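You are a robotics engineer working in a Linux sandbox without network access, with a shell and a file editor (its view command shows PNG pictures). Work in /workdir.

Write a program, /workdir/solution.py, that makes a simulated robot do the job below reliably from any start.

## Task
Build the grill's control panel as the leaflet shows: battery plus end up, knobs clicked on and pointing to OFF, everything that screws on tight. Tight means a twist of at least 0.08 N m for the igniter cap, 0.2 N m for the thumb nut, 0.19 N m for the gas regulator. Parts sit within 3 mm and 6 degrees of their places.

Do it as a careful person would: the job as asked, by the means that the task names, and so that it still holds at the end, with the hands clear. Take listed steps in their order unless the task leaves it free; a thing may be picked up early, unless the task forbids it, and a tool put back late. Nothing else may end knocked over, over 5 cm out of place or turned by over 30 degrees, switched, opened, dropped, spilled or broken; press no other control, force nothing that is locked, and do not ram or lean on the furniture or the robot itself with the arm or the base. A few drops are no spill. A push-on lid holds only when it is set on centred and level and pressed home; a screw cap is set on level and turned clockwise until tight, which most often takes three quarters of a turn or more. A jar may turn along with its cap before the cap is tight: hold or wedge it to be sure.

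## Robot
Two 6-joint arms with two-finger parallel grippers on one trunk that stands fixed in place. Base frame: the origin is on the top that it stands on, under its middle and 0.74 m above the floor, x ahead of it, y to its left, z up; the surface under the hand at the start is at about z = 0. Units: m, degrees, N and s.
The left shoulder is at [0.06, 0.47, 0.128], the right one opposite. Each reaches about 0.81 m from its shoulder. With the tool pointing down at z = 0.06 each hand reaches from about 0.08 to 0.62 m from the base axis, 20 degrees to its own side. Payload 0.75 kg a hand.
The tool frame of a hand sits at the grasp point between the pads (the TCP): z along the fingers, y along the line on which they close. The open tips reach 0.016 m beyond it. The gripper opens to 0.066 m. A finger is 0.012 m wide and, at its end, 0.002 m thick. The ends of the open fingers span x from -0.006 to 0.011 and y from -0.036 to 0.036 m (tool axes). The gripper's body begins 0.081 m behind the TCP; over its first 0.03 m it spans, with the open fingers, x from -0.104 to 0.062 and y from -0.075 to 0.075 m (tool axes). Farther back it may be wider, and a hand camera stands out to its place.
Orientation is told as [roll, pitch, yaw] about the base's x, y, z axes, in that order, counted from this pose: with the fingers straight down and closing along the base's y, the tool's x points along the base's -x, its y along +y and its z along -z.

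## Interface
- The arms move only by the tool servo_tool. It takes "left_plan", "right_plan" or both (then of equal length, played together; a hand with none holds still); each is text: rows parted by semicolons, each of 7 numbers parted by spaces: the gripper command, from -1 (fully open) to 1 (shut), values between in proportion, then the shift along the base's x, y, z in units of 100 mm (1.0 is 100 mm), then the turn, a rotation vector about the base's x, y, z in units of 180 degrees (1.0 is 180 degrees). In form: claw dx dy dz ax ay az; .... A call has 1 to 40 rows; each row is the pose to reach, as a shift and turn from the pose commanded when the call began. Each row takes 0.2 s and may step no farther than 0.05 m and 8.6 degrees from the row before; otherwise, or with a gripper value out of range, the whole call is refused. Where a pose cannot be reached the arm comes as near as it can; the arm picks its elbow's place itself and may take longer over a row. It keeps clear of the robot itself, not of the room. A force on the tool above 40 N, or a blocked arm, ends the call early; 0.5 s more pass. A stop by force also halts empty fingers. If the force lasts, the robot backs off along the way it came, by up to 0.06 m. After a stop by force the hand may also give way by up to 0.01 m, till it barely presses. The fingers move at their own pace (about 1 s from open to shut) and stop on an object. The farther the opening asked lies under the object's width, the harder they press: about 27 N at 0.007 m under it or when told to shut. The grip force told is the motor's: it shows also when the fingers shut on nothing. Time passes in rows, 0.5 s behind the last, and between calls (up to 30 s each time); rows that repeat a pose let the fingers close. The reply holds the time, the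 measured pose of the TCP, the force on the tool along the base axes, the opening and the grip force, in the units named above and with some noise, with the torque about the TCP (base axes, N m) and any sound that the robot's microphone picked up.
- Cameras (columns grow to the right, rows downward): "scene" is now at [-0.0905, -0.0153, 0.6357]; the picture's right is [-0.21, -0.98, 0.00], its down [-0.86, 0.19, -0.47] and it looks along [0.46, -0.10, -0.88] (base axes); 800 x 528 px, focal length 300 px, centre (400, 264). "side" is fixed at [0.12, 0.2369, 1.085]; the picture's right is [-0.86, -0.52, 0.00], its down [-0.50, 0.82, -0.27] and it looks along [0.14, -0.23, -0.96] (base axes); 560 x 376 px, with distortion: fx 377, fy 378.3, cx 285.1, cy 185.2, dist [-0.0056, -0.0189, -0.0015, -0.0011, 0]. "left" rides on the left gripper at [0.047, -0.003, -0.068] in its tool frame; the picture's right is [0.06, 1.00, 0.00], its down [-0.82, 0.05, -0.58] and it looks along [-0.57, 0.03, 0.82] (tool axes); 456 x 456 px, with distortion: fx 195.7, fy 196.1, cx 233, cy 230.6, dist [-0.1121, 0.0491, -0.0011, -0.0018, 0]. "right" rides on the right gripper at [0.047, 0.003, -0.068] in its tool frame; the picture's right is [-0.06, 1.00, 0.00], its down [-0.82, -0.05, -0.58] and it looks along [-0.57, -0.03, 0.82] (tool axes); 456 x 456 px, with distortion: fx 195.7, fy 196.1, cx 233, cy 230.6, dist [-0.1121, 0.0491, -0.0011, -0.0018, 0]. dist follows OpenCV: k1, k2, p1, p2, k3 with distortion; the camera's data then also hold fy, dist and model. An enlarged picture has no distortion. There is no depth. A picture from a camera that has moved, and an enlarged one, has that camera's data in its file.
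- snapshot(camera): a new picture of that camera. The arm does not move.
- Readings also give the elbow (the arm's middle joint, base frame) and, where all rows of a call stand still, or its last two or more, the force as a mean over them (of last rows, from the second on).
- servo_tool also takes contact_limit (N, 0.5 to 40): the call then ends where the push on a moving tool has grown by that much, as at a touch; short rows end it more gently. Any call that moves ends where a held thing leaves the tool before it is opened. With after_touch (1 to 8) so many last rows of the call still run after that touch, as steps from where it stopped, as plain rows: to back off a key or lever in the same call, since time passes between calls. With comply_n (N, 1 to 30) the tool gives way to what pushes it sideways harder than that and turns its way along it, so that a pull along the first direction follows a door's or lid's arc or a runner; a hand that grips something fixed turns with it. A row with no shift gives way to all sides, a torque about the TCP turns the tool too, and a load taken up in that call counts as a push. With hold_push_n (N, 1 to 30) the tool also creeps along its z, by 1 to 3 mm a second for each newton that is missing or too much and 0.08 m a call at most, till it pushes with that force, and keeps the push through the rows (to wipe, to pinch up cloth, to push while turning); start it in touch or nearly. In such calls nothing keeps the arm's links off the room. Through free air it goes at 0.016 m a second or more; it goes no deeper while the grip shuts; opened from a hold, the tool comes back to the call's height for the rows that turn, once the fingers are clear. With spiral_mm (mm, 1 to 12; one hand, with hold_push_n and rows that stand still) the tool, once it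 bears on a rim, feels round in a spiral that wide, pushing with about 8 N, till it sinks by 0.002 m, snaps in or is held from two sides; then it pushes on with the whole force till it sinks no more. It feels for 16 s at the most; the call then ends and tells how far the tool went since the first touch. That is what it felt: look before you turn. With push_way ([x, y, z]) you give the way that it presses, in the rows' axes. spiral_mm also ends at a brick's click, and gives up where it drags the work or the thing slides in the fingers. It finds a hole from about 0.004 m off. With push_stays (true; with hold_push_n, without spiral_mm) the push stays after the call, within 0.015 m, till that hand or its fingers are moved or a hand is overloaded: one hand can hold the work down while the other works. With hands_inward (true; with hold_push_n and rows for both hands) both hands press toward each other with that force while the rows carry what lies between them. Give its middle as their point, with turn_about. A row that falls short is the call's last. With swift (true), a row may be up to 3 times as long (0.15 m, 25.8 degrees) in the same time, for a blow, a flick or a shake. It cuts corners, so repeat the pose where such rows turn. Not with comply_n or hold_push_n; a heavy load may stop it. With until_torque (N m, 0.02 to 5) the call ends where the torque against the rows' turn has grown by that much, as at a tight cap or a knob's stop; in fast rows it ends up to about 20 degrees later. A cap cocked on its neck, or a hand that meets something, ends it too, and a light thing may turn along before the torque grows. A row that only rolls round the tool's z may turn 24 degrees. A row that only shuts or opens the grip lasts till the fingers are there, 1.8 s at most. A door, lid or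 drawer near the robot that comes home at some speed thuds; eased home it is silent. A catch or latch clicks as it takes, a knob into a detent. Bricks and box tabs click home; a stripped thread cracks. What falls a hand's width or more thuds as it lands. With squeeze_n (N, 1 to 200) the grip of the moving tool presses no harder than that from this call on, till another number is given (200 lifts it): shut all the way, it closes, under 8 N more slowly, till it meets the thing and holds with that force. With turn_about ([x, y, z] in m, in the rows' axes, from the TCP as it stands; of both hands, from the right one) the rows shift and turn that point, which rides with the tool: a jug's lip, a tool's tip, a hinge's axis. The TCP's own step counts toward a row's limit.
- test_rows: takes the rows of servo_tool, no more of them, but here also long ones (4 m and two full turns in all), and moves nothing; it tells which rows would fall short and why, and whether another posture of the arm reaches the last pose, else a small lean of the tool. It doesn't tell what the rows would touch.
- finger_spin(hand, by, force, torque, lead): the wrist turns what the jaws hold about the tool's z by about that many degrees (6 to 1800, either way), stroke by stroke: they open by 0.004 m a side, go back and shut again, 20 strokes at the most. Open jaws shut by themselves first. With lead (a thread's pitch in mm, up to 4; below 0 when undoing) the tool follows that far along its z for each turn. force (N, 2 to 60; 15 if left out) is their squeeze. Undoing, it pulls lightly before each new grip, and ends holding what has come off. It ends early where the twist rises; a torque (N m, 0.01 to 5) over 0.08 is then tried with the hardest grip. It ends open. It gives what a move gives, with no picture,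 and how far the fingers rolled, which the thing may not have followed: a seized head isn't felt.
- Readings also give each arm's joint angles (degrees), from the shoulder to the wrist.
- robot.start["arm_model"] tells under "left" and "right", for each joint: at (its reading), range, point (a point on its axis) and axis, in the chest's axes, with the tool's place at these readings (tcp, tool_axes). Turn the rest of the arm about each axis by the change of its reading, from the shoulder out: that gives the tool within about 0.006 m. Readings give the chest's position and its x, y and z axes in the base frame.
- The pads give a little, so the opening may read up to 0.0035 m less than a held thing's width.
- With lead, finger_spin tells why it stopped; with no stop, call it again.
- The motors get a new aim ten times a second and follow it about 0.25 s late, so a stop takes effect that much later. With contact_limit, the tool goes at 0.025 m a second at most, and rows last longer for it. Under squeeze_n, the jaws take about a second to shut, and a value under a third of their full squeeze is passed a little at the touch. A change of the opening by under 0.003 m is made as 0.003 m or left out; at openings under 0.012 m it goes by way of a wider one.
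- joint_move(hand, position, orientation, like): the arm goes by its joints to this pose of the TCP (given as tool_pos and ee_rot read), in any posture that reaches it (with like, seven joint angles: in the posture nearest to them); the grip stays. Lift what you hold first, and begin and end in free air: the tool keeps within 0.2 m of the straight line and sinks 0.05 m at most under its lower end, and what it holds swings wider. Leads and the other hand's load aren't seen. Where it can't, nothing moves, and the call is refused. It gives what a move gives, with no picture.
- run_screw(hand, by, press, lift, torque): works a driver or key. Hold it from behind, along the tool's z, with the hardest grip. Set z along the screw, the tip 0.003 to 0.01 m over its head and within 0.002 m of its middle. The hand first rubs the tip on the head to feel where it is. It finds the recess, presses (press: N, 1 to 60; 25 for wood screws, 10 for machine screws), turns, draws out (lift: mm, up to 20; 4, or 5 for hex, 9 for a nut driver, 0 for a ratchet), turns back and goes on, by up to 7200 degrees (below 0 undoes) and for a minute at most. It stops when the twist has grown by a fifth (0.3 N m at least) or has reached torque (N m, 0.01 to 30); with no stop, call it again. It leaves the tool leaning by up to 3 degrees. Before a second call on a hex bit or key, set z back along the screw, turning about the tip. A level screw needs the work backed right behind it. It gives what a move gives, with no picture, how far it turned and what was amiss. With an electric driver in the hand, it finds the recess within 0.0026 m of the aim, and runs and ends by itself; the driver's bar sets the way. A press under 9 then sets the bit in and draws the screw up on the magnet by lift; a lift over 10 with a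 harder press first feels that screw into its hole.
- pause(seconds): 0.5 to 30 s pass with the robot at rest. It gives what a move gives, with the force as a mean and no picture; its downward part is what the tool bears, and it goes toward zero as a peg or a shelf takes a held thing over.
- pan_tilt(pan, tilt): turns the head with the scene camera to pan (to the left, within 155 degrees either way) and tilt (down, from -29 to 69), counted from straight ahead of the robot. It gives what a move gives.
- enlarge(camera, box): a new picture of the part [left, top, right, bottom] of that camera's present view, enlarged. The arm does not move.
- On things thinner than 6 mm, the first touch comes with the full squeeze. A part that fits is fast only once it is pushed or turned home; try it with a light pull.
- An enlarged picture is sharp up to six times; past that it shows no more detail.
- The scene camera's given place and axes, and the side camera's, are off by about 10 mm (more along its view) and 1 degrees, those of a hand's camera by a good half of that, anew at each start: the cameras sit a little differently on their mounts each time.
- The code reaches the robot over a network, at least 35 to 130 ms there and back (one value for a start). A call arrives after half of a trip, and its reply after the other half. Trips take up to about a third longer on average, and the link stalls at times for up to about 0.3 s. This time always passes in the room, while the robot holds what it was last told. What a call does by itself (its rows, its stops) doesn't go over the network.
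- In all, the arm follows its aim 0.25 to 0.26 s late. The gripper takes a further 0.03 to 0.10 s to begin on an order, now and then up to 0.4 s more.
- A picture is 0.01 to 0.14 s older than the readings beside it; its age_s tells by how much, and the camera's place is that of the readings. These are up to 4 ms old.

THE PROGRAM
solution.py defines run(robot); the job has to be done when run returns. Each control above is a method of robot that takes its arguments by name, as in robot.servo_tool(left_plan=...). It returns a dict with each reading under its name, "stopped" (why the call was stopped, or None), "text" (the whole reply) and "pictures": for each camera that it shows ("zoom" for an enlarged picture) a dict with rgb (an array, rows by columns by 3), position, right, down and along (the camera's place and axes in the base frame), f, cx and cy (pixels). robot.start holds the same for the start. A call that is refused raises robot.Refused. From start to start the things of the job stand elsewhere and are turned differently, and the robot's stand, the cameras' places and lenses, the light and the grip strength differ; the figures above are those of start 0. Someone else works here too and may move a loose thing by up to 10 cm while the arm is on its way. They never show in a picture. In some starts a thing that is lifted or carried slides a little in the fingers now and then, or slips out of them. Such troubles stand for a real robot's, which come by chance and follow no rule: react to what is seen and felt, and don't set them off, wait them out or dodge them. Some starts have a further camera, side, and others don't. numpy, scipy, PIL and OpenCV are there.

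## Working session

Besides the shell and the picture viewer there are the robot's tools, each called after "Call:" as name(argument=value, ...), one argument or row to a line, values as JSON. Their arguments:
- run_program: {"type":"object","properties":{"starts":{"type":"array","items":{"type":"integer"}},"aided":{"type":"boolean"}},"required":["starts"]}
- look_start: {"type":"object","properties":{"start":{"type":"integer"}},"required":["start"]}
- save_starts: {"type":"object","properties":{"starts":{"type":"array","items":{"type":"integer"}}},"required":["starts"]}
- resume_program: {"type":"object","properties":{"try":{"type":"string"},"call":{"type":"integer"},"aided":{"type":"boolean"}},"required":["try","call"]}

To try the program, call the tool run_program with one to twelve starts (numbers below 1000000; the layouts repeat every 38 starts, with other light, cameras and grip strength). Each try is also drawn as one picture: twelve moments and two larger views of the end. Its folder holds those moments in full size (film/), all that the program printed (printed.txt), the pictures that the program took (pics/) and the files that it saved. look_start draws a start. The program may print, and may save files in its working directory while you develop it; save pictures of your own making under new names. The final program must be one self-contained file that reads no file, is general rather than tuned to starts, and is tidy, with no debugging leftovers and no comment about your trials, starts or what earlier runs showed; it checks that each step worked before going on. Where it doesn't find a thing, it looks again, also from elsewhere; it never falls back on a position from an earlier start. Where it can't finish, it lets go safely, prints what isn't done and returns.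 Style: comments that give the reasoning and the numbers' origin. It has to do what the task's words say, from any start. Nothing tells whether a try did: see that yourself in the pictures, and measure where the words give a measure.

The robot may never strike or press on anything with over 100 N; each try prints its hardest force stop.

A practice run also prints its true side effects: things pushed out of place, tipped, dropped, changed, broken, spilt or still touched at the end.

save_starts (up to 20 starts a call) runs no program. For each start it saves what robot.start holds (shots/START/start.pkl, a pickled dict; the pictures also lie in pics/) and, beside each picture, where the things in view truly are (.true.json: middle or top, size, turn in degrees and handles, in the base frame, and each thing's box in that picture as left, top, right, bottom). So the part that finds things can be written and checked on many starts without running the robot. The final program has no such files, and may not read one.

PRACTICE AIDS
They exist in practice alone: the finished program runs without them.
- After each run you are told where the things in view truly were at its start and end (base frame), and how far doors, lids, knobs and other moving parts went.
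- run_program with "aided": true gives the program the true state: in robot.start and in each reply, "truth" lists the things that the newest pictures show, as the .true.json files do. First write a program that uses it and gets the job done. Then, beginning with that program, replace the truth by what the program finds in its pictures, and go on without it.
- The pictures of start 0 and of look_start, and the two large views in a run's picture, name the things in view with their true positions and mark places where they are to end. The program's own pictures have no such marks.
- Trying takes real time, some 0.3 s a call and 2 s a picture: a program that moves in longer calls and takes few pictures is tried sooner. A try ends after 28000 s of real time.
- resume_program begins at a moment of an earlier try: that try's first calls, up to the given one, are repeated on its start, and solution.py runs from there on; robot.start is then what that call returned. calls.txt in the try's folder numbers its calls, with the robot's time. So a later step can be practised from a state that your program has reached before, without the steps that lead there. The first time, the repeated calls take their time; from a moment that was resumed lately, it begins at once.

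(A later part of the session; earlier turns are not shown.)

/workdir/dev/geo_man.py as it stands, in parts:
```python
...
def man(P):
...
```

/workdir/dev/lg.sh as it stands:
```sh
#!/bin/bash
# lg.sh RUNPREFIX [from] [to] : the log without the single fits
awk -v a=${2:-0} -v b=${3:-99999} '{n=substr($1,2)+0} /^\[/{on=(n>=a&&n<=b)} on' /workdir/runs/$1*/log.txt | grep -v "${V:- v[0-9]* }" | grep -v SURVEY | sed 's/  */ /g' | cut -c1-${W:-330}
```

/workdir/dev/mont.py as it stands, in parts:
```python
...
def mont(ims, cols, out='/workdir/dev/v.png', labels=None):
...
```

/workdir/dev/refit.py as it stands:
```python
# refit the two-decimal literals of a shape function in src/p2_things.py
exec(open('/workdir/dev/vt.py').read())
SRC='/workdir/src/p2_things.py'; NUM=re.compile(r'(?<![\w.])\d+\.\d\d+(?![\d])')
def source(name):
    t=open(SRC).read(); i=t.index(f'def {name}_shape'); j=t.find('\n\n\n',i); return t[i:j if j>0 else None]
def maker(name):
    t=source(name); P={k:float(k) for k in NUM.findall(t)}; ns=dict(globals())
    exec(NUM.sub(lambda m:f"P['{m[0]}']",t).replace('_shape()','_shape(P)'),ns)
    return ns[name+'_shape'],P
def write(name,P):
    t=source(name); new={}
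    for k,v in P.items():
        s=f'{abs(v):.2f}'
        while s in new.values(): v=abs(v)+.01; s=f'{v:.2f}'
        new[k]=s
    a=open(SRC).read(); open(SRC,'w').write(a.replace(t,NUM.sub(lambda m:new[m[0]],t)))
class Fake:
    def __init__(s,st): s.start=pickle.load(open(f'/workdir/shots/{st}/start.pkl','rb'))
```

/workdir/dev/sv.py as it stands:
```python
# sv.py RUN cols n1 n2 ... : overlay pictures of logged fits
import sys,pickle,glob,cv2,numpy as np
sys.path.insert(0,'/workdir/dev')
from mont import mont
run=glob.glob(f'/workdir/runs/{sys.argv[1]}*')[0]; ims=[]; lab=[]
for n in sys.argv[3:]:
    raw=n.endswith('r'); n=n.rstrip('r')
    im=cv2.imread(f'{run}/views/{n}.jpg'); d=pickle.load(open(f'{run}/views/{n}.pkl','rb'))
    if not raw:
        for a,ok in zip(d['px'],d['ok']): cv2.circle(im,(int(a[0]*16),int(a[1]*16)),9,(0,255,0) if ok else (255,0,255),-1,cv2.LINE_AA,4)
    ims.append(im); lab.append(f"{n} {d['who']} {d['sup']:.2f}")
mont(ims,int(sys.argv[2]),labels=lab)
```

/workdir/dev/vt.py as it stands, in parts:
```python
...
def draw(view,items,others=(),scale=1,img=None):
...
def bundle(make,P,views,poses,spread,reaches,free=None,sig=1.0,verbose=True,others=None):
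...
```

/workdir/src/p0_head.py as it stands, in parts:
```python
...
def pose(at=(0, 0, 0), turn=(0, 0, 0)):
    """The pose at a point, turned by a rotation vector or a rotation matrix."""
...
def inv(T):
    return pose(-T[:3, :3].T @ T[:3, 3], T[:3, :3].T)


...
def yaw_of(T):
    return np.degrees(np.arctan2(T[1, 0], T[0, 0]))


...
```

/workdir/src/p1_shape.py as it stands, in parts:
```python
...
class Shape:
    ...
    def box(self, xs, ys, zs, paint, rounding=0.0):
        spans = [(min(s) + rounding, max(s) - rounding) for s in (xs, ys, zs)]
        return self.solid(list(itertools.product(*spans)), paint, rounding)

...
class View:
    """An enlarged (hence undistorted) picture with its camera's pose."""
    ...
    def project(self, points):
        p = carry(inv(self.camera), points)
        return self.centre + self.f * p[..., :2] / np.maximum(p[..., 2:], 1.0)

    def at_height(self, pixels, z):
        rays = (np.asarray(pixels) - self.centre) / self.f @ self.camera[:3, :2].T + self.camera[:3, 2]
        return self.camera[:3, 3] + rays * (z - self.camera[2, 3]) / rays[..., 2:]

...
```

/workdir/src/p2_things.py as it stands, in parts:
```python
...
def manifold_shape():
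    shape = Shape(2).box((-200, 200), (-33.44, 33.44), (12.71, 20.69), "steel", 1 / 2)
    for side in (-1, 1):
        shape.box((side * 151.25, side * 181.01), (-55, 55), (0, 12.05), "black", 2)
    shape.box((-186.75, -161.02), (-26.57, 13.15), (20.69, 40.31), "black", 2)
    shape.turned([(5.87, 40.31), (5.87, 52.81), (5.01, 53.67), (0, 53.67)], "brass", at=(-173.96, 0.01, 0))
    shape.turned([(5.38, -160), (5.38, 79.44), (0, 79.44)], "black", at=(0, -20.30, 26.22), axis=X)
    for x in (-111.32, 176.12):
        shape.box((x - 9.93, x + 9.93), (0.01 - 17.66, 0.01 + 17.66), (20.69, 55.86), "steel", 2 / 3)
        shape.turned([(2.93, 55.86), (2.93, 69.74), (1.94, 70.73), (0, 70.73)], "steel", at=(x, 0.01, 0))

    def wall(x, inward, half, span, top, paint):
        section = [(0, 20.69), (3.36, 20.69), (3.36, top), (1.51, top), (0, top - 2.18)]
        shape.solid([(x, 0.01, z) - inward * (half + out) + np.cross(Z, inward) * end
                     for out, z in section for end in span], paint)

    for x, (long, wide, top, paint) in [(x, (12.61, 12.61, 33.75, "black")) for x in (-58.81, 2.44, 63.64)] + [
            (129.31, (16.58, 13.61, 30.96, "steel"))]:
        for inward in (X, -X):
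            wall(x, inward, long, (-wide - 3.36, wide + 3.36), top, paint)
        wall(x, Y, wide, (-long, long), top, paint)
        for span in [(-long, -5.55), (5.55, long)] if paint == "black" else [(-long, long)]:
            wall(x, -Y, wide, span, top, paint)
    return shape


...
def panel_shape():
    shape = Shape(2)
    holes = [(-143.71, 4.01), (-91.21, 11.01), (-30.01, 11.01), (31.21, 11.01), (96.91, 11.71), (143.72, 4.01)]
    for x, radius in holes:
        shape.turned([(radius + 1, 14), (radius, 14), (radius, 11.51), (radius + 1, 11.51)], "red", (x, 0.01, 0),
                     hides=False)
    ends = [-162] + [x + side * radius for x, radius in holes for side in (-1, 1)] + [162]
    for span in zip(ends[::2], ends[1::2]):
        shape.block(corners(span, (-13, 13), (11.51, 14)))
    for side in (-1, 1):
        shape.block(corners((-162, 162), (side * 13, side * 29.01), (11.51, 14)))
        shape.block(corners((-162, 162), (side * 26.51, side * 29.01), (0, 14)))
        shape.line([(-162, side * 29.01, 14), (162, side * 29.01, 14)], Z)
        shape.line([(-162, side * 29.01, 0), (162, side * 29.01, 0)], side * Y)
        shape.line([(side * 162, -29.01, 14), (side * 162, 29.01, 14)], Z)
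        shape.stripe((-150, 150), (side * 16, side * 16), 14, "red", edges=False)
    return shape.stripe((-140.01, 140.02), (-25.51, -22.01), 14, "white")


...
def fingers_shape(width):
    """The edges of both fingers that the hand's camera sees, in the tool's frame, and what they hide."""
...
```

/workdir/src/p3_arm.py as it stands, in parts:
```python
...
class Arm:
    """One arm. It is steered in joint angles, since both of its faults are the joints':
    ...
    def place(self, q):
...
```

```bash
cd /workdir && V=XXX W=200 bash dev/lg.sh 016 | tail -75
```

```text
[164] v49 mount sup 0.77 360 moved [0.8 0.7 5.8 1.6 0.7 1.3]
[164] MOUNTED valve [-0.6 0.9 5.8 -0.6 1.7 1.3] TRUE [67.3 7.7 51. ] foot 20 yaw -2 tilt 0
[164] PICK igniter left tilt 0 w 20.5 [375.9 232.7] q [-36.5 15.5 105.3 -0. 59.2 -85.1]
[167] v50 sight sup 0.83 564 moved [-0.1 1. 1.4 -0.1 0.4 0.5]
[170] v51 sight sup 0.71 547 moved [ 0.2 0.2 -0.1 0.4 0. -0.2]
[175] v52 sight_held sup 0.64 474 moved [-0.1 0.4 -0.4 -0.6 0.3 -0.6]
[175] picked w 20.0 F 27.3 hold-nominal [-0.5 0.1 1.1 -0. 0.7 0.4]
[175] SETDOWN [240. 20.]
[177] v53 sight_held sup 0.63 472 moved [ 0.2 0.6 0.1 -0.1 0. -0. ]
[183] v54 sight sup 0.8 556 moved [-0.3 -0.2 1.8 0.6 0.4 0.6]
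[183] set [0.6 0.1 0.7 0.6 0.3 0.7]
[183] PICK igniter right tilt 5 w 20.5 [240.6 20.1] q [ 67.6 35.1 72.6 4.8 68.9 125.3]
[187] v55 sight sup 0.93 437 moved [-0.8 -1.1 -0.2 -1. -0.4 -0.7]
[191] v56 sight sup 0.85 448 moved [ 0.1 0.1 -0. -0.1 -0.2 -0.3]
[195] v57 sight_held sup 0.76 357 moved [-0.6 -0.3 -0.2 0. 0.3 -0. ]
[195] picked w 19.6 F 26.7 hold-nominal [ 0.4 -0.3 -0.7 0.3 0.2 0.1]
[195] ALIGN [129.3 0. 20.7] q [ 46.8 15.6 100.8 4.6 61. 118. ]
[197] v58 sight_work sup 0.76 782 moved [-0.6 -3.2 -2.1 -0.1 -0.8 0.1]
[197] v59 sight_held sup 0.82 353 moved [-0.6 0.9 -0.9 2.2 0.9 -0.2]
[199] v60 sight_work sup 0.71 676 moved [-0.7 -0.8 -1. -0.4 -0.2 0.4]
[199] v61 sight_held sup 0.69 352 moved [ 0. -0.7 1.7 -1.5 -0.1 0.1]
[201] v62 sight_work sup 0.7 651 moved [-0. 0.1 0.1 -0.1 -0. -0. ]
[201] v63 sight_held sup 0.76 368 moved [-2.3 3.5 -0.3 3.8 2.6 -1.1]
[203] v64 sight_work sup 0.73 616 moved [-0.9 -0.4 -0.9 -0.5 0. 0.2]
[203] v65 sight_held sup 0.6 390 moved [-2. -1.2 1.1 0.3 2.8 -0.4]
[205] v66 sight_work sup 0.7 614 moved [ 0.5 -0.1 0.2 -0.2 -0.1 -0.1]
[205] v67 sight_held sup 0.64 475 moved [-2.3 5. 3.4 2.4 1.8 -1. ]
[207] v68 sight_work sup 0.68 581 moved [ 0.7 0.5 0.5 0.3 -0.1 -0.6]
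[207] v69 sight_held sup 0.69 519 moved [-4.4 5.2 2.1 3.2 2.2 -0.7]
[208] aligned [-1.6 4.9 17.3 0.8 -0.4 0.6] hold-nominal [15.7 -6.3 -8.9 6.6 13.1 4. ] TRUE [137.2 4.2 57. ] foot 27 yaw -177 tilt 15
[208] lowered 17.31 [-1.6 4.9 17.3 0.8 -0.4 0.6] F [-2.3 1. 16.3]
[210] ! servo_tool {'hold_push_n': 10, 'push_way': [0, 0, -1], 'spiral_mm': 3} None {'the right tool went since the first touch': [-0.0011, 0.0005, -0.0014]}
[210] pushed z 77.58 F [2.8 5.9 8.4]
[214] v70 sight_work sup 0.75 420 moved [ 0.3 0.9 0.9 0.8 0.9 -0.1]
[214] v71 mount sup 0.42 436 moved [-11.1 4.1 -1.4 -2.2 1.1 -3.3]
[214] MOUNTED igniter [ -4.4 -11. -1.3 -1.2 -2.2 -3.3] TRUE [125.6 -13.4 48. ] foot 19 yaw 161 tilt 62
[214] PICK panel left tilt 5 w 58 [510.8 109.9] q [-40.4 55.5 40.2 4.2 84.8 58.4]
[218] v72 sight sup 0.74 671 moved [ 1.7 -0.3 1.5 1.1 -0.6 1. ]
[224] v73 sight sup 0.74 663 moved [ 0. 0. -0.1 0. -0.4 0.1]
[232] v74 sight_held sup 0.75 649 moved [ 0.5 -0.2 -0.6 -0.6 -2.3 0. ]
[232] picked w 58.0 F 26.1 hold-nominal [ 0.5 1.1 -2.7 -2.6 -0.4 -0.4]
[232] ALIGN [32.4 -0. 44.4] q [ -62.5 49.7 43.5 0. 80.7 -153.9]
[234] v75 sight_work sup 0.63 400 moved [ 0.5 -0.3 -2.4 -0.1 0.2 -0.1]
[234] v76 sight_held sup 0.81 634 moved [-0. -0.7 0. -3.3 1.1 0.5]
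[236] v77 sight_work sup 0.74 464 moved [-0.8 0. 0.1 0.6 0.6 -0.1]
[236] v78 sight_held sup 0.69 636 moved [ 1.8 2.5 -4.3 0.9 -5. -0.1]
[238] v79 sight_work sup 0.73 402 moved [ 0.5 -1. 0.6 -0.1 -0.1 -0. ]
[238] v80 sight_held sup 0.72 637 moved [ 0.1 0.5 -0. -0.1 -1.1 0. ]
[240] v81 sight_work sup 0.63 431 moved [ 0.5 -1.4 1.5 0.4 0.4 0.4]
[240] v82 sight_held sup 0.66 648 moved [-0.6 5.5 0. 1.7 1.5 -0.2]
[241] ! servo_tool {} None {'left hand out of reach, approached as far as the arm can': 'row 1 (row 1: the arm is stretched; short by 0.005 m and 0.0 degrees)'}
[241] SETBACK the left arm fell short: out of reach
[241] Traceback (most recent call last):
 File "solution.py", line 1492, in _go
 try: j.run()
 ~~~~~^^
 File "solution.py", line 1422, in run
 self.fill(kind, seat)
 ~~~~~~~~~^^^^^^^^^^^^
 File "solution.py", line 1413, in fill
 return self.mount(end)
 ~~~~~~~~~~^^^^^
 File "solution.py", line 1475, in g
 r=f(s,*a,**k)
 File "solution.py", line 1383, in mount
 place = self.align(seat)
 File "solution.py", line 1475, in g
 r=f(s,*a,**k)
 File "solution.py", line 1365, in align
 arm.run(np.vstack([arm.line(arm.tool, tool_at(9)), arm.line(tool_at(9), tool_at(3))]), stride=6)
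 ~~~~~~~^^^^^^^^^^^^^^^^^^^^^^^^^^^^^^^^^^^^^^^^^^^^^^^^^^^^^^^^^^^^^^^^^^^^^^^^^^^^^^^^^^^^^^^^^
 File "solution.py", line 792, in run
 raise Setback(f"the {self.side} arm fell short: {self.reply['stopped'] or 'out of reach'}")
<run_path>.Setback: the left arm fell short: out of reach
```

View /workdir/dev/v.png

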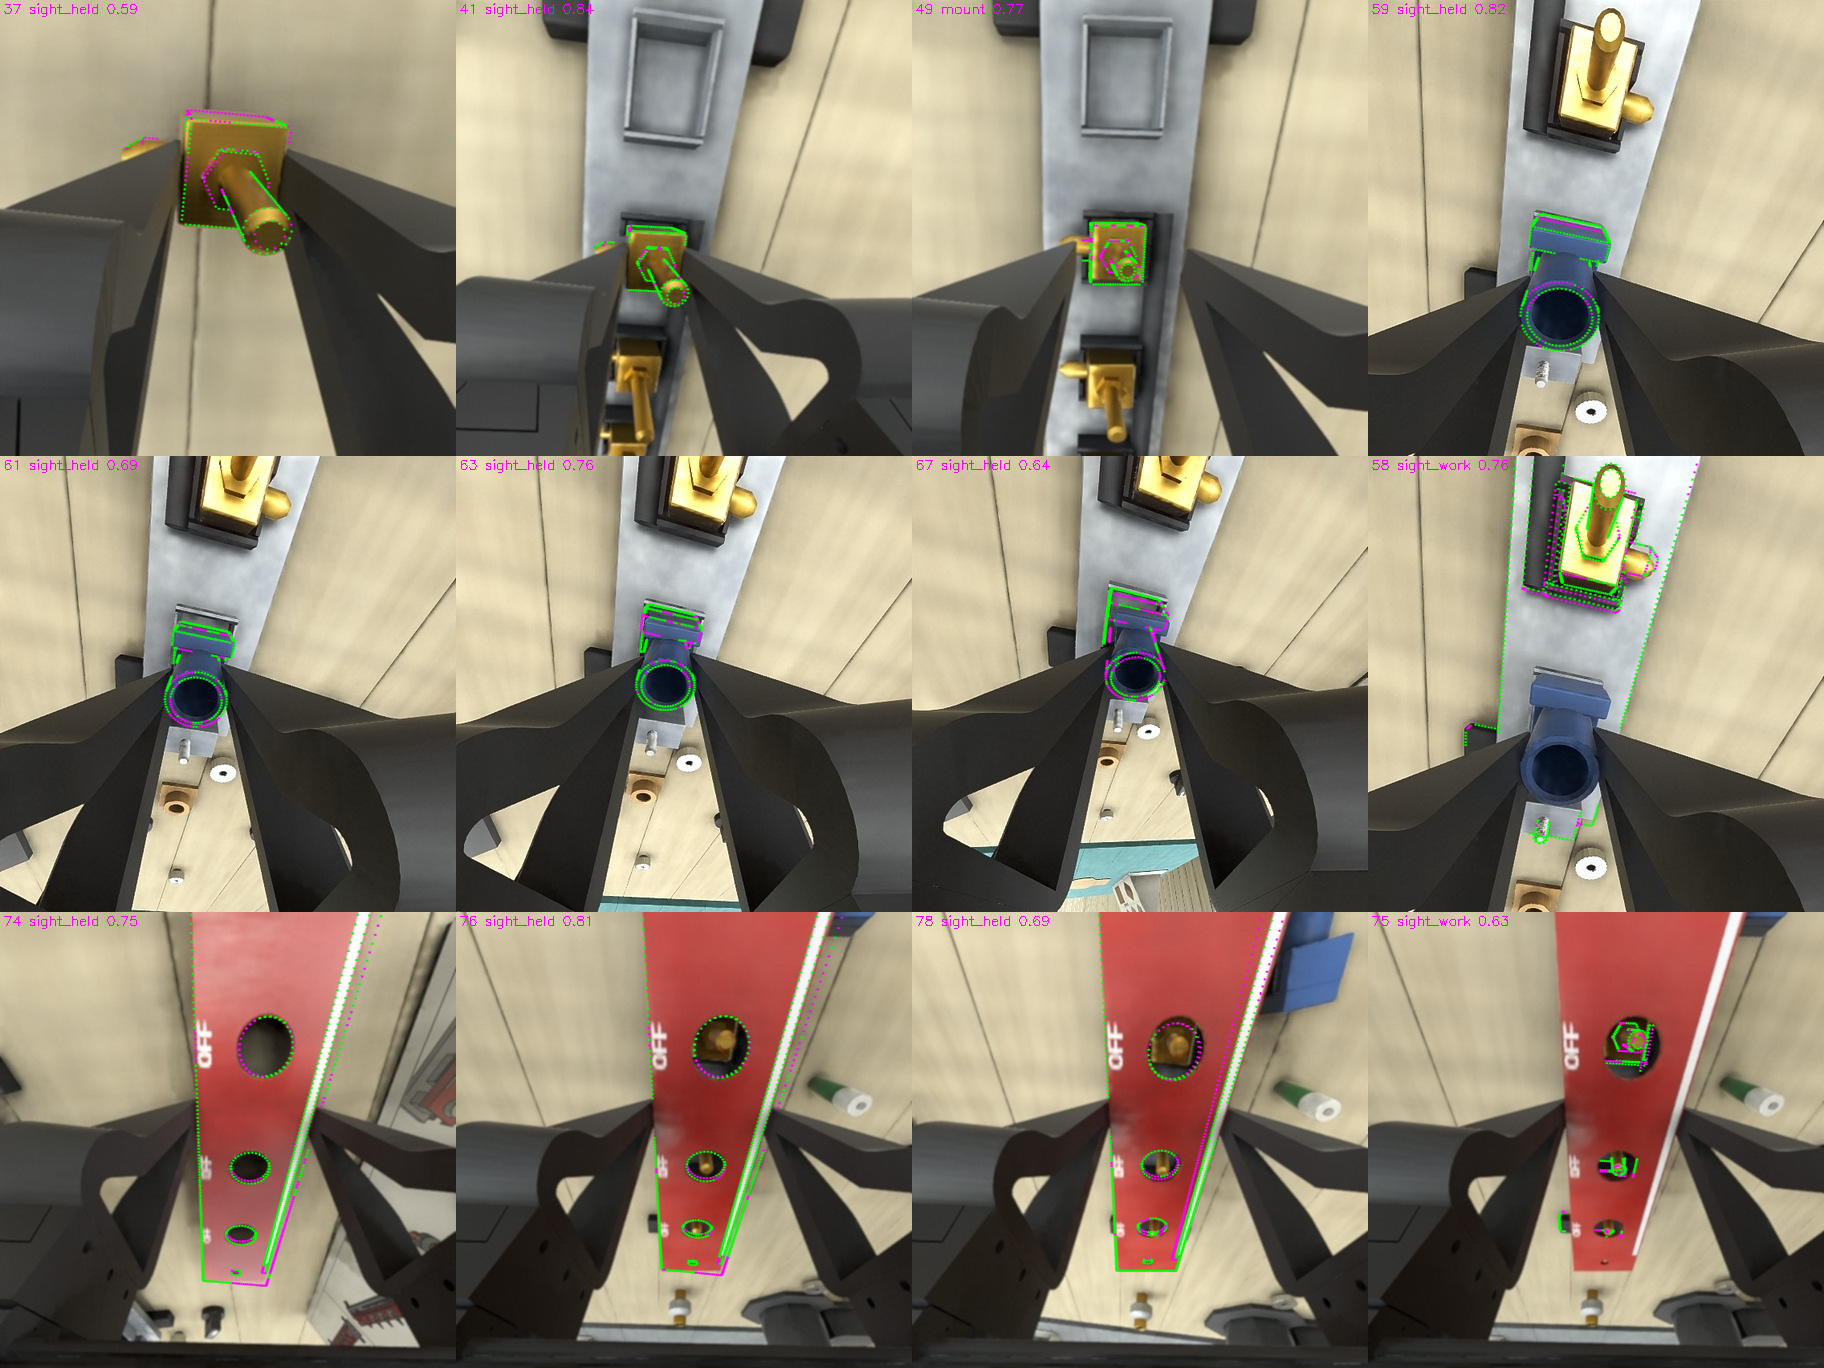

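```bash
cd /workdir && python3 - <<'E'
import pickle,glob
d=pickle.load(open('dev/zoomfits.pkl','rb')); print({k:len(v) for k,v in d.items()})
d=pickle.load(open('runs/014_start0/data.pkl','rb')); print(type(d), d.keys() if isinstance(d,dict) else len(d))
d=pickle.load(open('runs/005_start38/data.pkl','rb')); print(type(d), list(d.keys()) if isinstance(d,dict) else len(d))
E
cat dev/mont.py; ls -la runs/016_start0 | head -20; head -5 runs/016_start0/calls.txt; tail -3 runs/016_start0/calls.txt; python3 dev/sv.py 016 2 72r 73r
```

```text
{'valve': 24, 'bezel': 25, 'igniter': 8, 'battery': 8, 'panel': 8, 'knob': 24, 'nut': 16, 'cap': 8}
<class 'dict'> dict_keys(['M', 'tiles', 'board', 'zooms', 'err'])
<class 'tuple'> 2
import sys, cv2, numpy as np
def mont(ims, cols, out='/workdir/dev/v.png', labels=None):
    h=max(i.shape[0] for i in ims); w=max(i.shape[1] for i in ims)
    rows=(len(ims)+cols-1)//cols
    M=np.zeros((rows*h,cols*w,3),np.uint8)
    for k,i in enumerate(ims):
        i=np.ascontiguousarray(i).copy()
        if labels: cv2.putText(i,str(labels[k]),(3,13),0,0.45,(255,0,255),1)
        M[k//cols*h:k//cols*h+i.shape[0],k%cols*w:k%cols*w+i.shape[1]]=i
    cv2.imwrite(out,M)
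if __name__=='__main__':
    f=sys.argv[2:]; mont([cv2.imread(x) for x in f],int(sys.argv[1]),labels=[x.split('/')[-1][:-4] for x in f])
total 1748
drwxr-xr-x  5 agent agent    4096 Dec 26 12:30 .
drwxr-xr-x 30 agent agent    4096 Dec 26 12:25 ..
-rw-r--r--  1 agent agent    5030 Jan  1  1970 calls.txt
drwxr-xr-x  2 agent agent    4096 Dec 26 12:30 film
-rw-r--r--  1 agent agent 1658177 Jan  1  1970 film.png
-rw-r--r--  1 agent agent   10847 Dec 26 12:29 log.txt
drwxr-xr-x  2 agent agent   12288 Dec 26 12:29 pics
-rw-r--r--  1 agent agent     119 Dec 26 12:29 printed.txt
-rw-r--r--  1 agent agent   76498 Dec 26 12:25 solution.py
drwxr-xr-x  2 agent agent    4096 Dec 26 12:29 views
1 3.4 s servo_tool
2 4.6 s servo_tool
3 4.7 s enlarge
4 5.7 s servo_tool
5 5.8 s enlarge
239 322.1 s servo_tool
240 322.2 s enlarge
241 323.1 s servo_tool
```

View /workdir/dev/v.png

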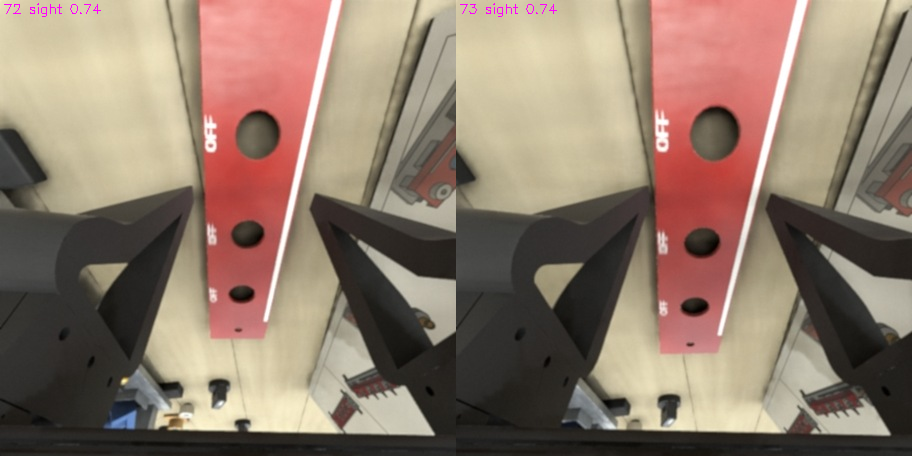

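```bash
cd /workdir && sed -i 's/return shape.stripe((-140.01, 140.02), (-25.51, -22.01), 14, "white")/return shape.stripe((-140.01, 140.02), (-27.81, -24.01), 14, "white")/' src/p2_things.py && cat >> dev/refit.py <<'E'
def logged(run,n):
    run=glob.glob(f'/workdir/runs/{run}*')[0]; d=pickle.load(open(f'{run}/views/{n}.pkl','rb'))
    v=View(dict(rgb=cv2.imread(f'{run}/views/{n}.jpg')[...,::-1],f=d['f'],cx=d['cx'],cy=d['cy']),d['camera'])
    return v,d
E
cat > dev/t20.py <<'E'
exec(open('/workdir/dev/refit.py').read())
out=pickle.load(open('/workdir/dev/zoomfits.pkl','rb')); ims=[]
mk,P=maker('panel'); o=out['panel']
views=[[View(x[1],x[1]['camera'])] for x in o]; poses=[pose(v[0].at_height(v[0].project(x[2][:3,3]),0),Z*yaw_of(x[2])) for x,v in zip(o,views)]
others=[()]*len(views)
for n in (72,73,74,76):
    v,d=logged('016',n); views.append([v]); others.append([(fingers_shape(round(d['width'])),d['tool'],1.5)])
    poses.append(d['guess'] if n!=76 else d['T'])
free=[k for k in P if k not in('29.01','0.01','26.51')]
P,poses=bundle(mk,P,views,poses,[10,10,2,1,1,5],(10,8,6,5,4,3,2,2),sig=1.5,free=free,others=others)
for k in (0,3,5,8,9,10,11):
    ims.append(draw(views[k][0],[(mk(P),poses[k])],others[k]))
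mont(ims,3); pickle.dump(P,open('dev/P.pkl','wb'))
E
OMP_NUM_THREADS=1 python3 dev/t20.py
```

```text
143.71=145.01(±0.3), 4.01=3.22(±0.2), 91.21=92.09(±0.2), 11.01=11.63, 30.01=30.19(±0.2), 31.21=32.42(±0.2), 96.91=97.84(±0.2), 11.71=11.47, 143.72=144.74(±0.3), 11.51=13.86(±0.2), 140.01=140.01(±1.5), 140.02=140.02(±1.5), 27.81=28.72, 24.01=28.72
support [1.   1.   1.   1.   0.99 1.   1.   1.   0.99 1.   0.98 0.94]
```

View /workdir/dev/v.png

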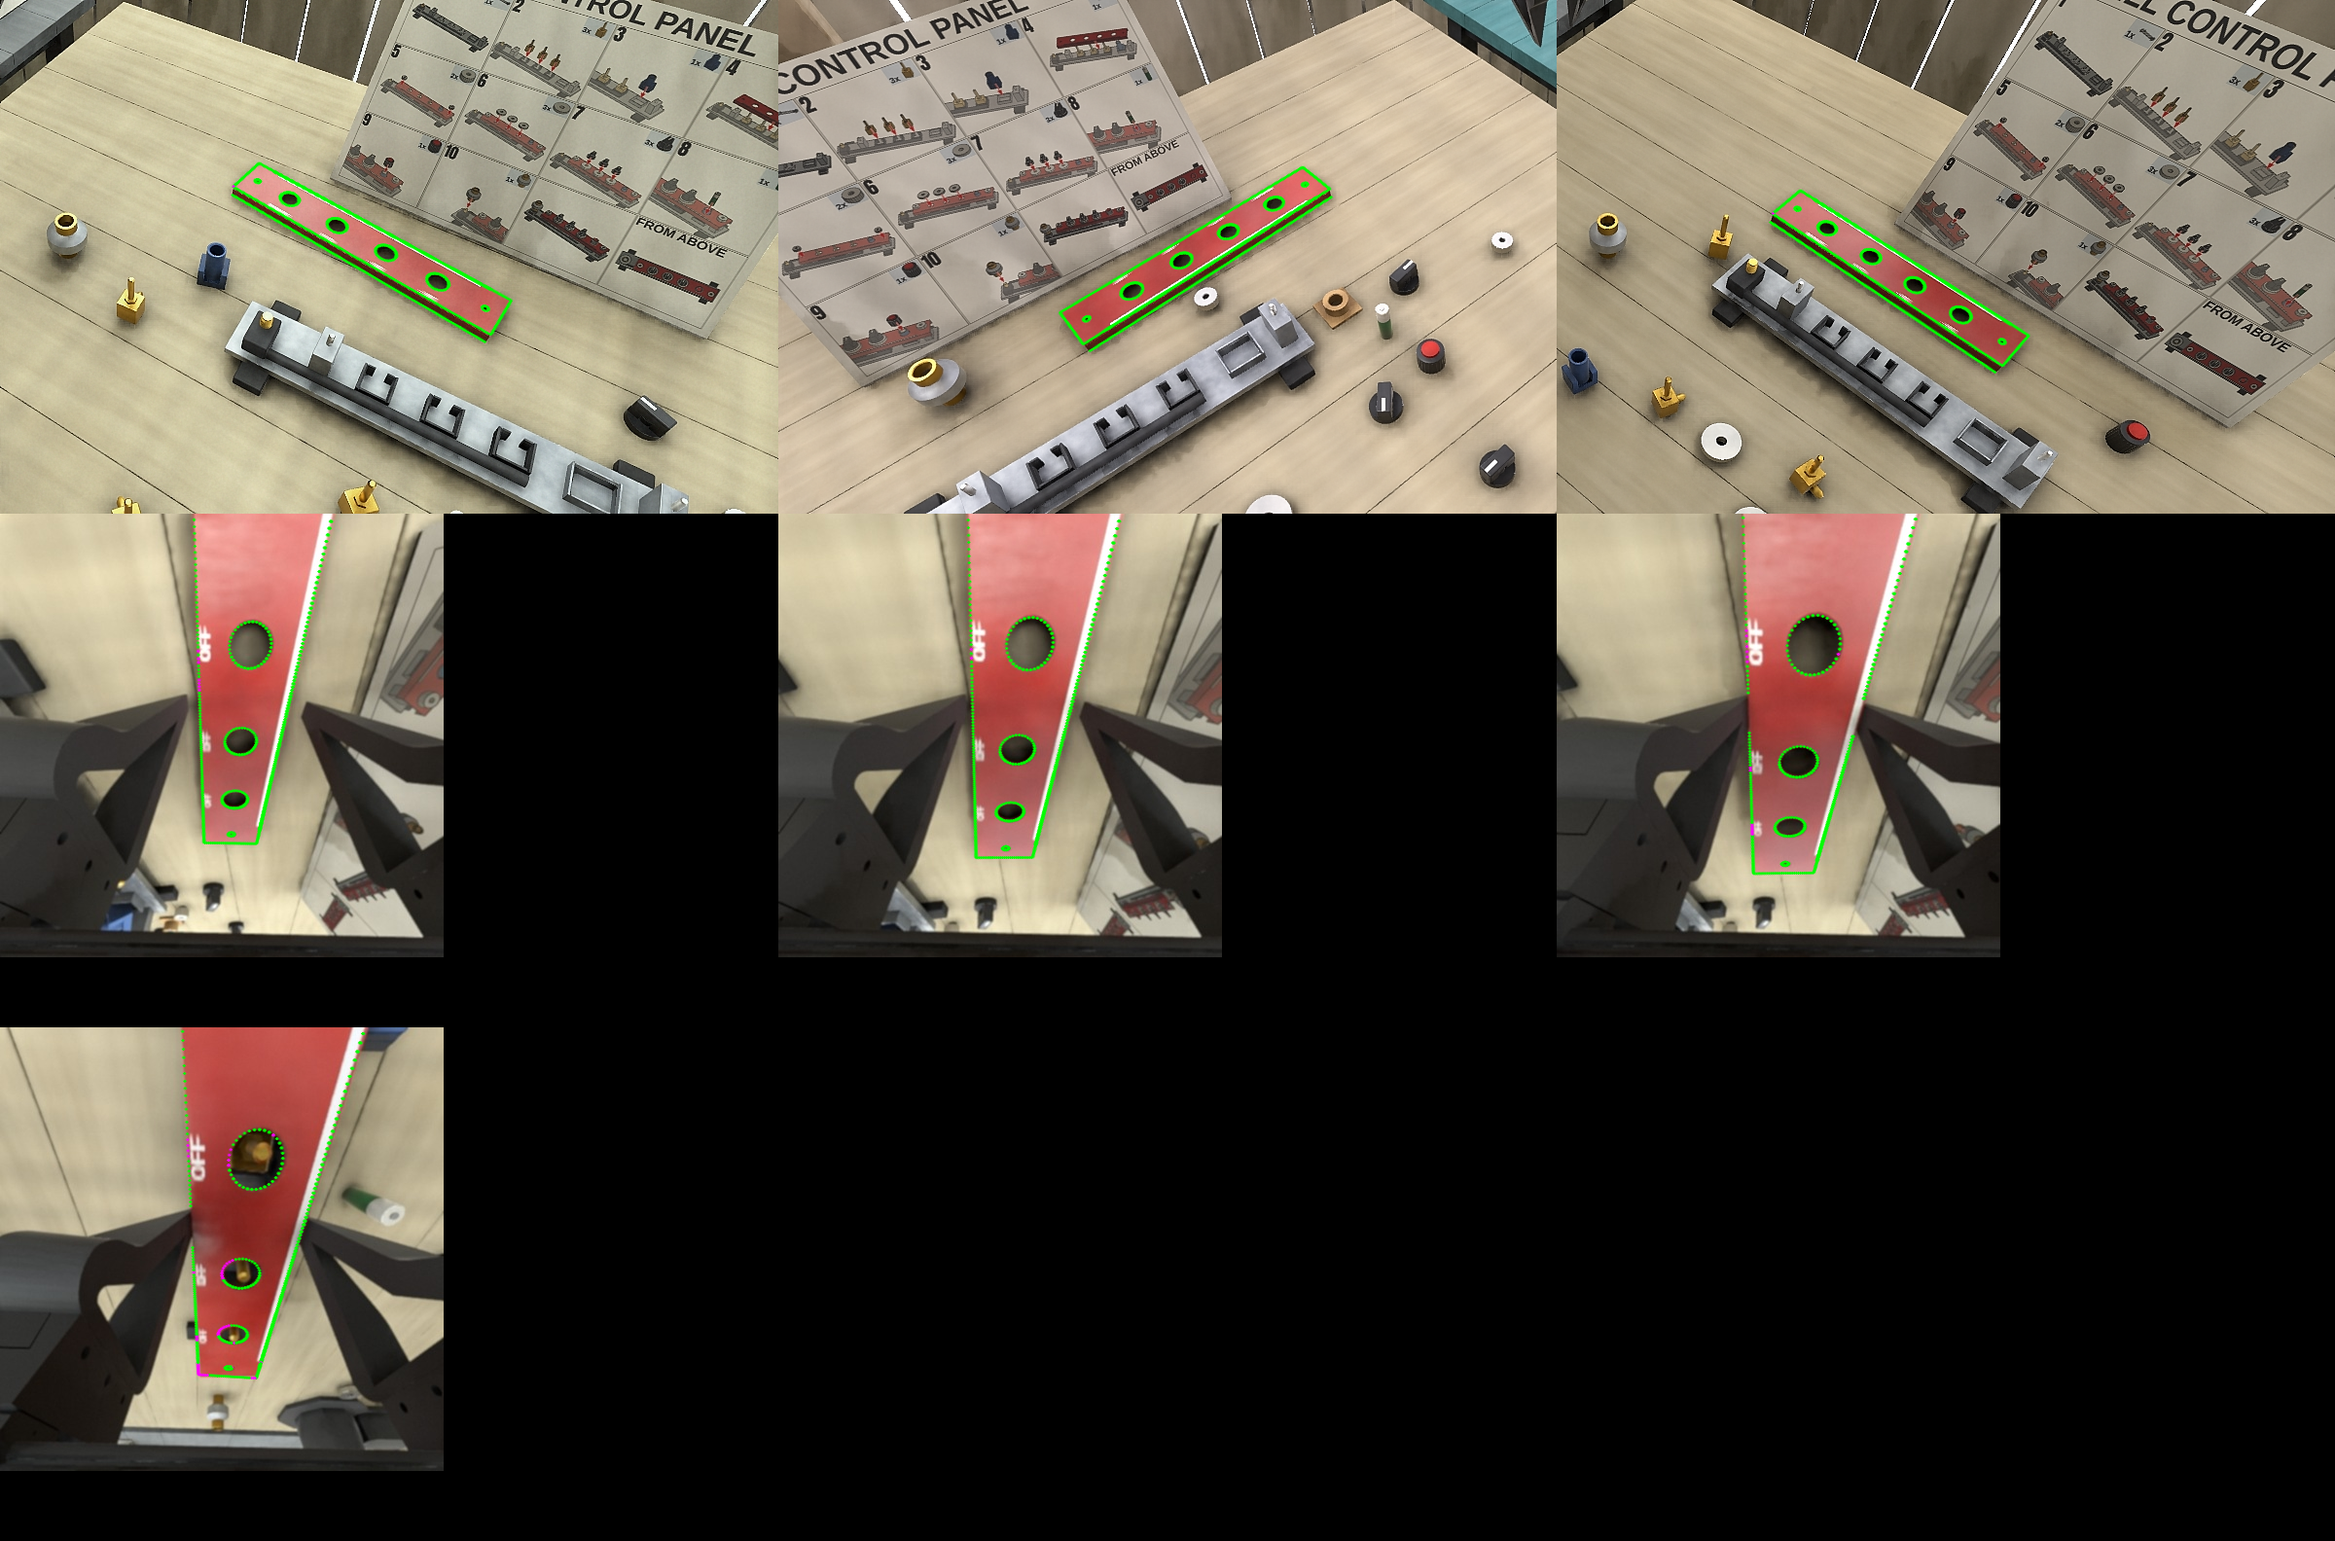

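```bash
cd /workdir && grep MOUNTED runs/016*/log.txt; python3 - <<'E'
import json,glob
for s in (0,1,2):
    for f in sorted(glob.glob(f'shots/{s}/pics/*scene*.true.json')):
        d=json.load(open(f)); d=d if isinstance(d,list) else d.get('things',d)
        for t in d:
            if t['name'] in('gas manifold','front panel'): print(t)
E
```

```text
[93]  MOUNTED valve [ 0.2 -0.2 -0.   0.   0.4  0.5] TRUE [-56.8   8.   51. ] foot 20 yaw -1 tilt 0
[120]  MOUNTED valve [-0.5 -0.1  2.3 -0.4 -0.   0.3] TRUE [ 4.3  7.9 51. ] foot 20 yaw 0 tilt 0
[164]  MOUNTED valve [-0.6  0.9  5.8 -0.6  1.7  1.3] TRUE [67.3  7.7 51. ] foot 20 yaw -2 tilt 0
[214]  MOUNTED igniter [ -4.4 -11.   -1.3  -1.2  -2.2  -3.3] TRUE [125.6 -13.4  48. ] foot 19 yaw 161 tilt 62
{'name': 'gas manifold', 'centre': [0.334, -0.022, 0.036], 'size': [0.4, 0.11, 0.071], 'yaw': -88.0, 'tilt': 0, 'foot_top_z': [0.0, 0.071], 'box': [283, 207, 451, 275]}
{'name': 'front panel', 'centre': [0.515, 0.11, 0.007], 'size': [0.324, 0.058, 0.014], 'yaw': 82.0, 'tilt': 0, 'foot_top_z': [0.0, 0.014], 'box': [245, 180, 370, 206]}
{'name': 'gas manifold', 'centre': [0.333, -0.084, 0.036], 'size': [0.4, 0.11, 0.071], 'yaw': -92.0, 'tilt': 0, 'foot_top_z': [0.0, 0.071], 'box': [364, 179, 539, 236]}
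{'name': 'front panel', 'centre': [0.462, -0.027, 0.007], 'size': [0.324, 0.058, 0.014], 'yaw': -89.0, 'tilt': 0, 'foot_top_z': [0.0, 0.014], 'box': [364, 148, 493, 177]}
{'name': 'gas manifold', 'centre': [0.325, -0.086, 0.036], 'size': [0.4, 0.11, 0.071], 'yaw': -91.0, 'tilt': 0, 'foot_top_z': [0.0, 0.071], 'box': [339, 180, 566, 236]}
{'name': 'front panel', 'centre': [0.473, -0.08, 0.007], 'size': [0.324, 0.058, 0.014], 'yaw': -90.0, 'tilt': 0, 'foot_top_z': [0.0, 0.014], 'box': [361, 131, 528, 159]}
```

```bash
cd /workdir && cat dev/t10.py; echo ----; head -c 1500 dev/geo_man2.py; python3 - <<'E'
import pickle
d=pickle.load(open('/workdir/dev/man.pkl','rb')); print(type(d),len(d))
d=pickle.load(open('/workdir/runs/010_start0/data.pkl','rb')); print(type(d),len(d), d.keys() if isinstance(d,dict) else '')
d=pickle.load(open('/workdir/dev/cal.pkl','rb')); print(type(d),len(d))
E
```

```text
exec(open('/workdir/dev/refit.py').read())
D=pickle.load(open('/workdir/dev/cal.pkl','rb')); mk,P=maker('manifold'); views=[];poses=[]
for (st,s),(N,obs,M) in D.items():
    a=Arm(Fake(st),s)
    for p,Y_,sup,info,T in sorted(obs,key=lambda o:-o[2])[:4]:
        v=View(p['view'],a.place(p['read'])@N); views.append([v]); poses.append(T)
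oth=[[(fingers_shape(66),v[0].camera@inv(N),2)] for v in views]
P,poses=bundle(mk,P,views,poses,[20,20,20,5,5,5],(4,3,2,2),sig=1.5,others=oth)
mont([draw(views[i][0],[(mk(P),poses[i])],scale=1.5) for i in (0,9,20)],3)
pickle.dump(P,open('/workdir/dev/P.pkl','wb'))
----
exec(open('/workdir/dev/geo_man.py').read().split("\n#MAIN")[0])
P,_=pickle.load(open('/workdir/dev/man.pkl','rb'))
P={k:v*1.012 for k,v in P.items()}; P.update(cw=1.5,ch=2.5,wt=3,y0=0,p1=-110,p2=181,s1=-57,s2=5,s3=67,g=133,ix=-174,i0=-187,i1=-161,px=83)
pics,log=pickle.load(open('/workdir/runs/005_start38/data.pkl','rb'))
sel=[p for p in pics if re.fullmatch(r's?man.*\d',p['tag']) ]
T0=pose((334,-22,0),(0,0,-88))
for it in range(2):
    S=man(P); views=[];poses=[]
    for p in sel:
        v=View(p,campose(p)); best=None
        for dz in (-12,-4,4):
            Tz=shifted(T0,(0,0,dz))
            sc,sh=search(S,Tz,v,90,4); c=v.size/2
            Rr=pose(turn=swing(v.ray(c),v.ray(c+sh))); e=pose(v.camera[:3,3])
            f=fit(S,e@Rr@inv(e)@Tz,[v],[8,8,8,3,3,3],reaches=(20,14,10,8,6,4,3,2))
            if best is None or f.support>best.support: best=f
        views.append([v]); poses.append(best.T)
    P,poses=bundle(man,P,views,poses,[10,10,10,3,3,3],(8,6,6,4,3,2,2),sig=2,free=[k for k in P if k not in('cw','ch')] if it==0 else None)
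pickle.dump((P,poses),open('/workdir/dev/man.pkl','wb'))
for p,T,v in zip(sel,poses,views):
    Ctrue=T0@inv(T)@v[0].camera
    g=gap(v[0].camera,Ctrue); print(p['tag'],g, 'cam frame',g[:3]@v[0].camera[:3,:3],g[3:]@v[0].camera[:3,:3])
<class 'tuple'> 2
<class 'tuple'> 3 
<class 'dict'> 8
```

```bash
cd /workdir && cp src/p2_things.py dev/p2_backup2.py && python3 - <<'E'
import re
p='/workdir/src/p2_things.py'; t=open(p).read()
t=t.replace('box((-200, 200), (-33.44, 33.44), (12.71, 20.69)','box((-199.41, 204.01), (-33.74, 33.74), (12.71, 20.69)')
t=t.replace('''    for side in (-1, 1):
        shape.box((side * 151.25, side * 181.01), (-55, 55), (0, 12.05), "black", 2)''','''    for span in ((-180.21, -150.21), (155.01, 185.01)):
        shape.box(span, (-55.51, 55.51), (0, 12.05), "black", 2)''')
t=t.replace('(-186.75, -161.02)','(-186.01, -160.02)').replace('-173.96','-173.11').replace('(-111.32, 176.12)','(-110, 180)').replace('(-58.81, 2.44, 63.64)','(-57.01, 5.02, 67.01)').replace('(129.31,','(133.01,').replace('79.44','82.44')
open(p,'w').write(t)
E
cat > dev/t10.py <<'E'
exec(open('/workdir/dev/refit.py').read())
D=pickle.load(open('/workdir/dev/cal.pkl','rb')); mk,P=maker('manifold'); views=[];poses=[]
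for (st,s),(N,obs,M) in D.items():
    a=Arm(Fake(st),s)
    for p,Y_,sup,info,T in sorted(obs,key=lambda o:-o[2])[:5]:
        v=View(p['view'],a.place(p['read'])@N); views.append([v])
        # same picture for a 0.9 % larger thing
        T=pose(v.camera[:3,3]+1.0088*(T[:3,3]-v.camera[:3,3]),T[:3,:3])@pose((-2.35,0,0)); poses.append(T)
oth=[[(fingers_shape(66),v[0].camera@inv(N),2)] for v in views]
P,poses=bundle(mk,P,views,poses,[20,20,20,5,5,5],(5,4,3,2,2),sig=2,others=oth)
mont([draw(views[i][0],[(mk(P),poses[i])],scale=1.2) for i in (0,9,20)],3)
pickle.dump(P,open('/workdir/dev/P.pkl','wb'))
E
OMP_NUM_THREADS=1 python3 dev/t10.py
```

```text
199.41=200.09(±0.2), 204.01=202.79(±0.2), 33.74=34.01, 12.71=12.81(±0.2), 20.69=19.69(±0.2), 180.21=180.29(±0.2), 150.21=150.23, 155.01=155.06, 185.01=185.11, 55.51=55.00, 12.05=11.81(±0.2), 186.01=186.13(±0.2), 160.02=160.25, 26.57=26.97, 13.15=12.66, 40.31=40.10(±0.3), 5.87=5.50, 52.81=53.62(±0.4), 5.01=5.04, 53.67=54.24(±0.3), 173.11=172.86(±0.2), 0.01=-0.18, 5.38=5.59, 82.44=82.50(±0.2), 20.30=20.57, 26.22=25.44(±0.2), 9.93=9.92, 17.66=17.86, 55.86=55.90(±0.2), 2.93=1.83, 69.74=71.18(±0.3), 1.94=1.80, 70.73=71.24(±0.2), 3.36=2.20, 1.51=2.10, 2.18=2.08, 12.61=13.24, 33.75=32.85(±0.2), 57.01=57.31, 5.02=4.81, 67.01=66.79, 133.01=132.89, 16.58=17.26, 13.61=14.27, 30.96=29.80(±0.2), 5.55=5.53
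support [0.89 0.86 0.88 0.85 0.84 0.89 0.88 0.79 0.86 0.86 0.85 0.9  0.84 0.79 0.85 0.88 0.89 0.9  0.88 0.85 0.88 0.84 0.82 0.87 0.82 0.86 0.8  0.82 0.84 0.85 0.9  0.88 0.88
 0.88 0.88 0.87 0.85 0.85 0.88 0.86]
```

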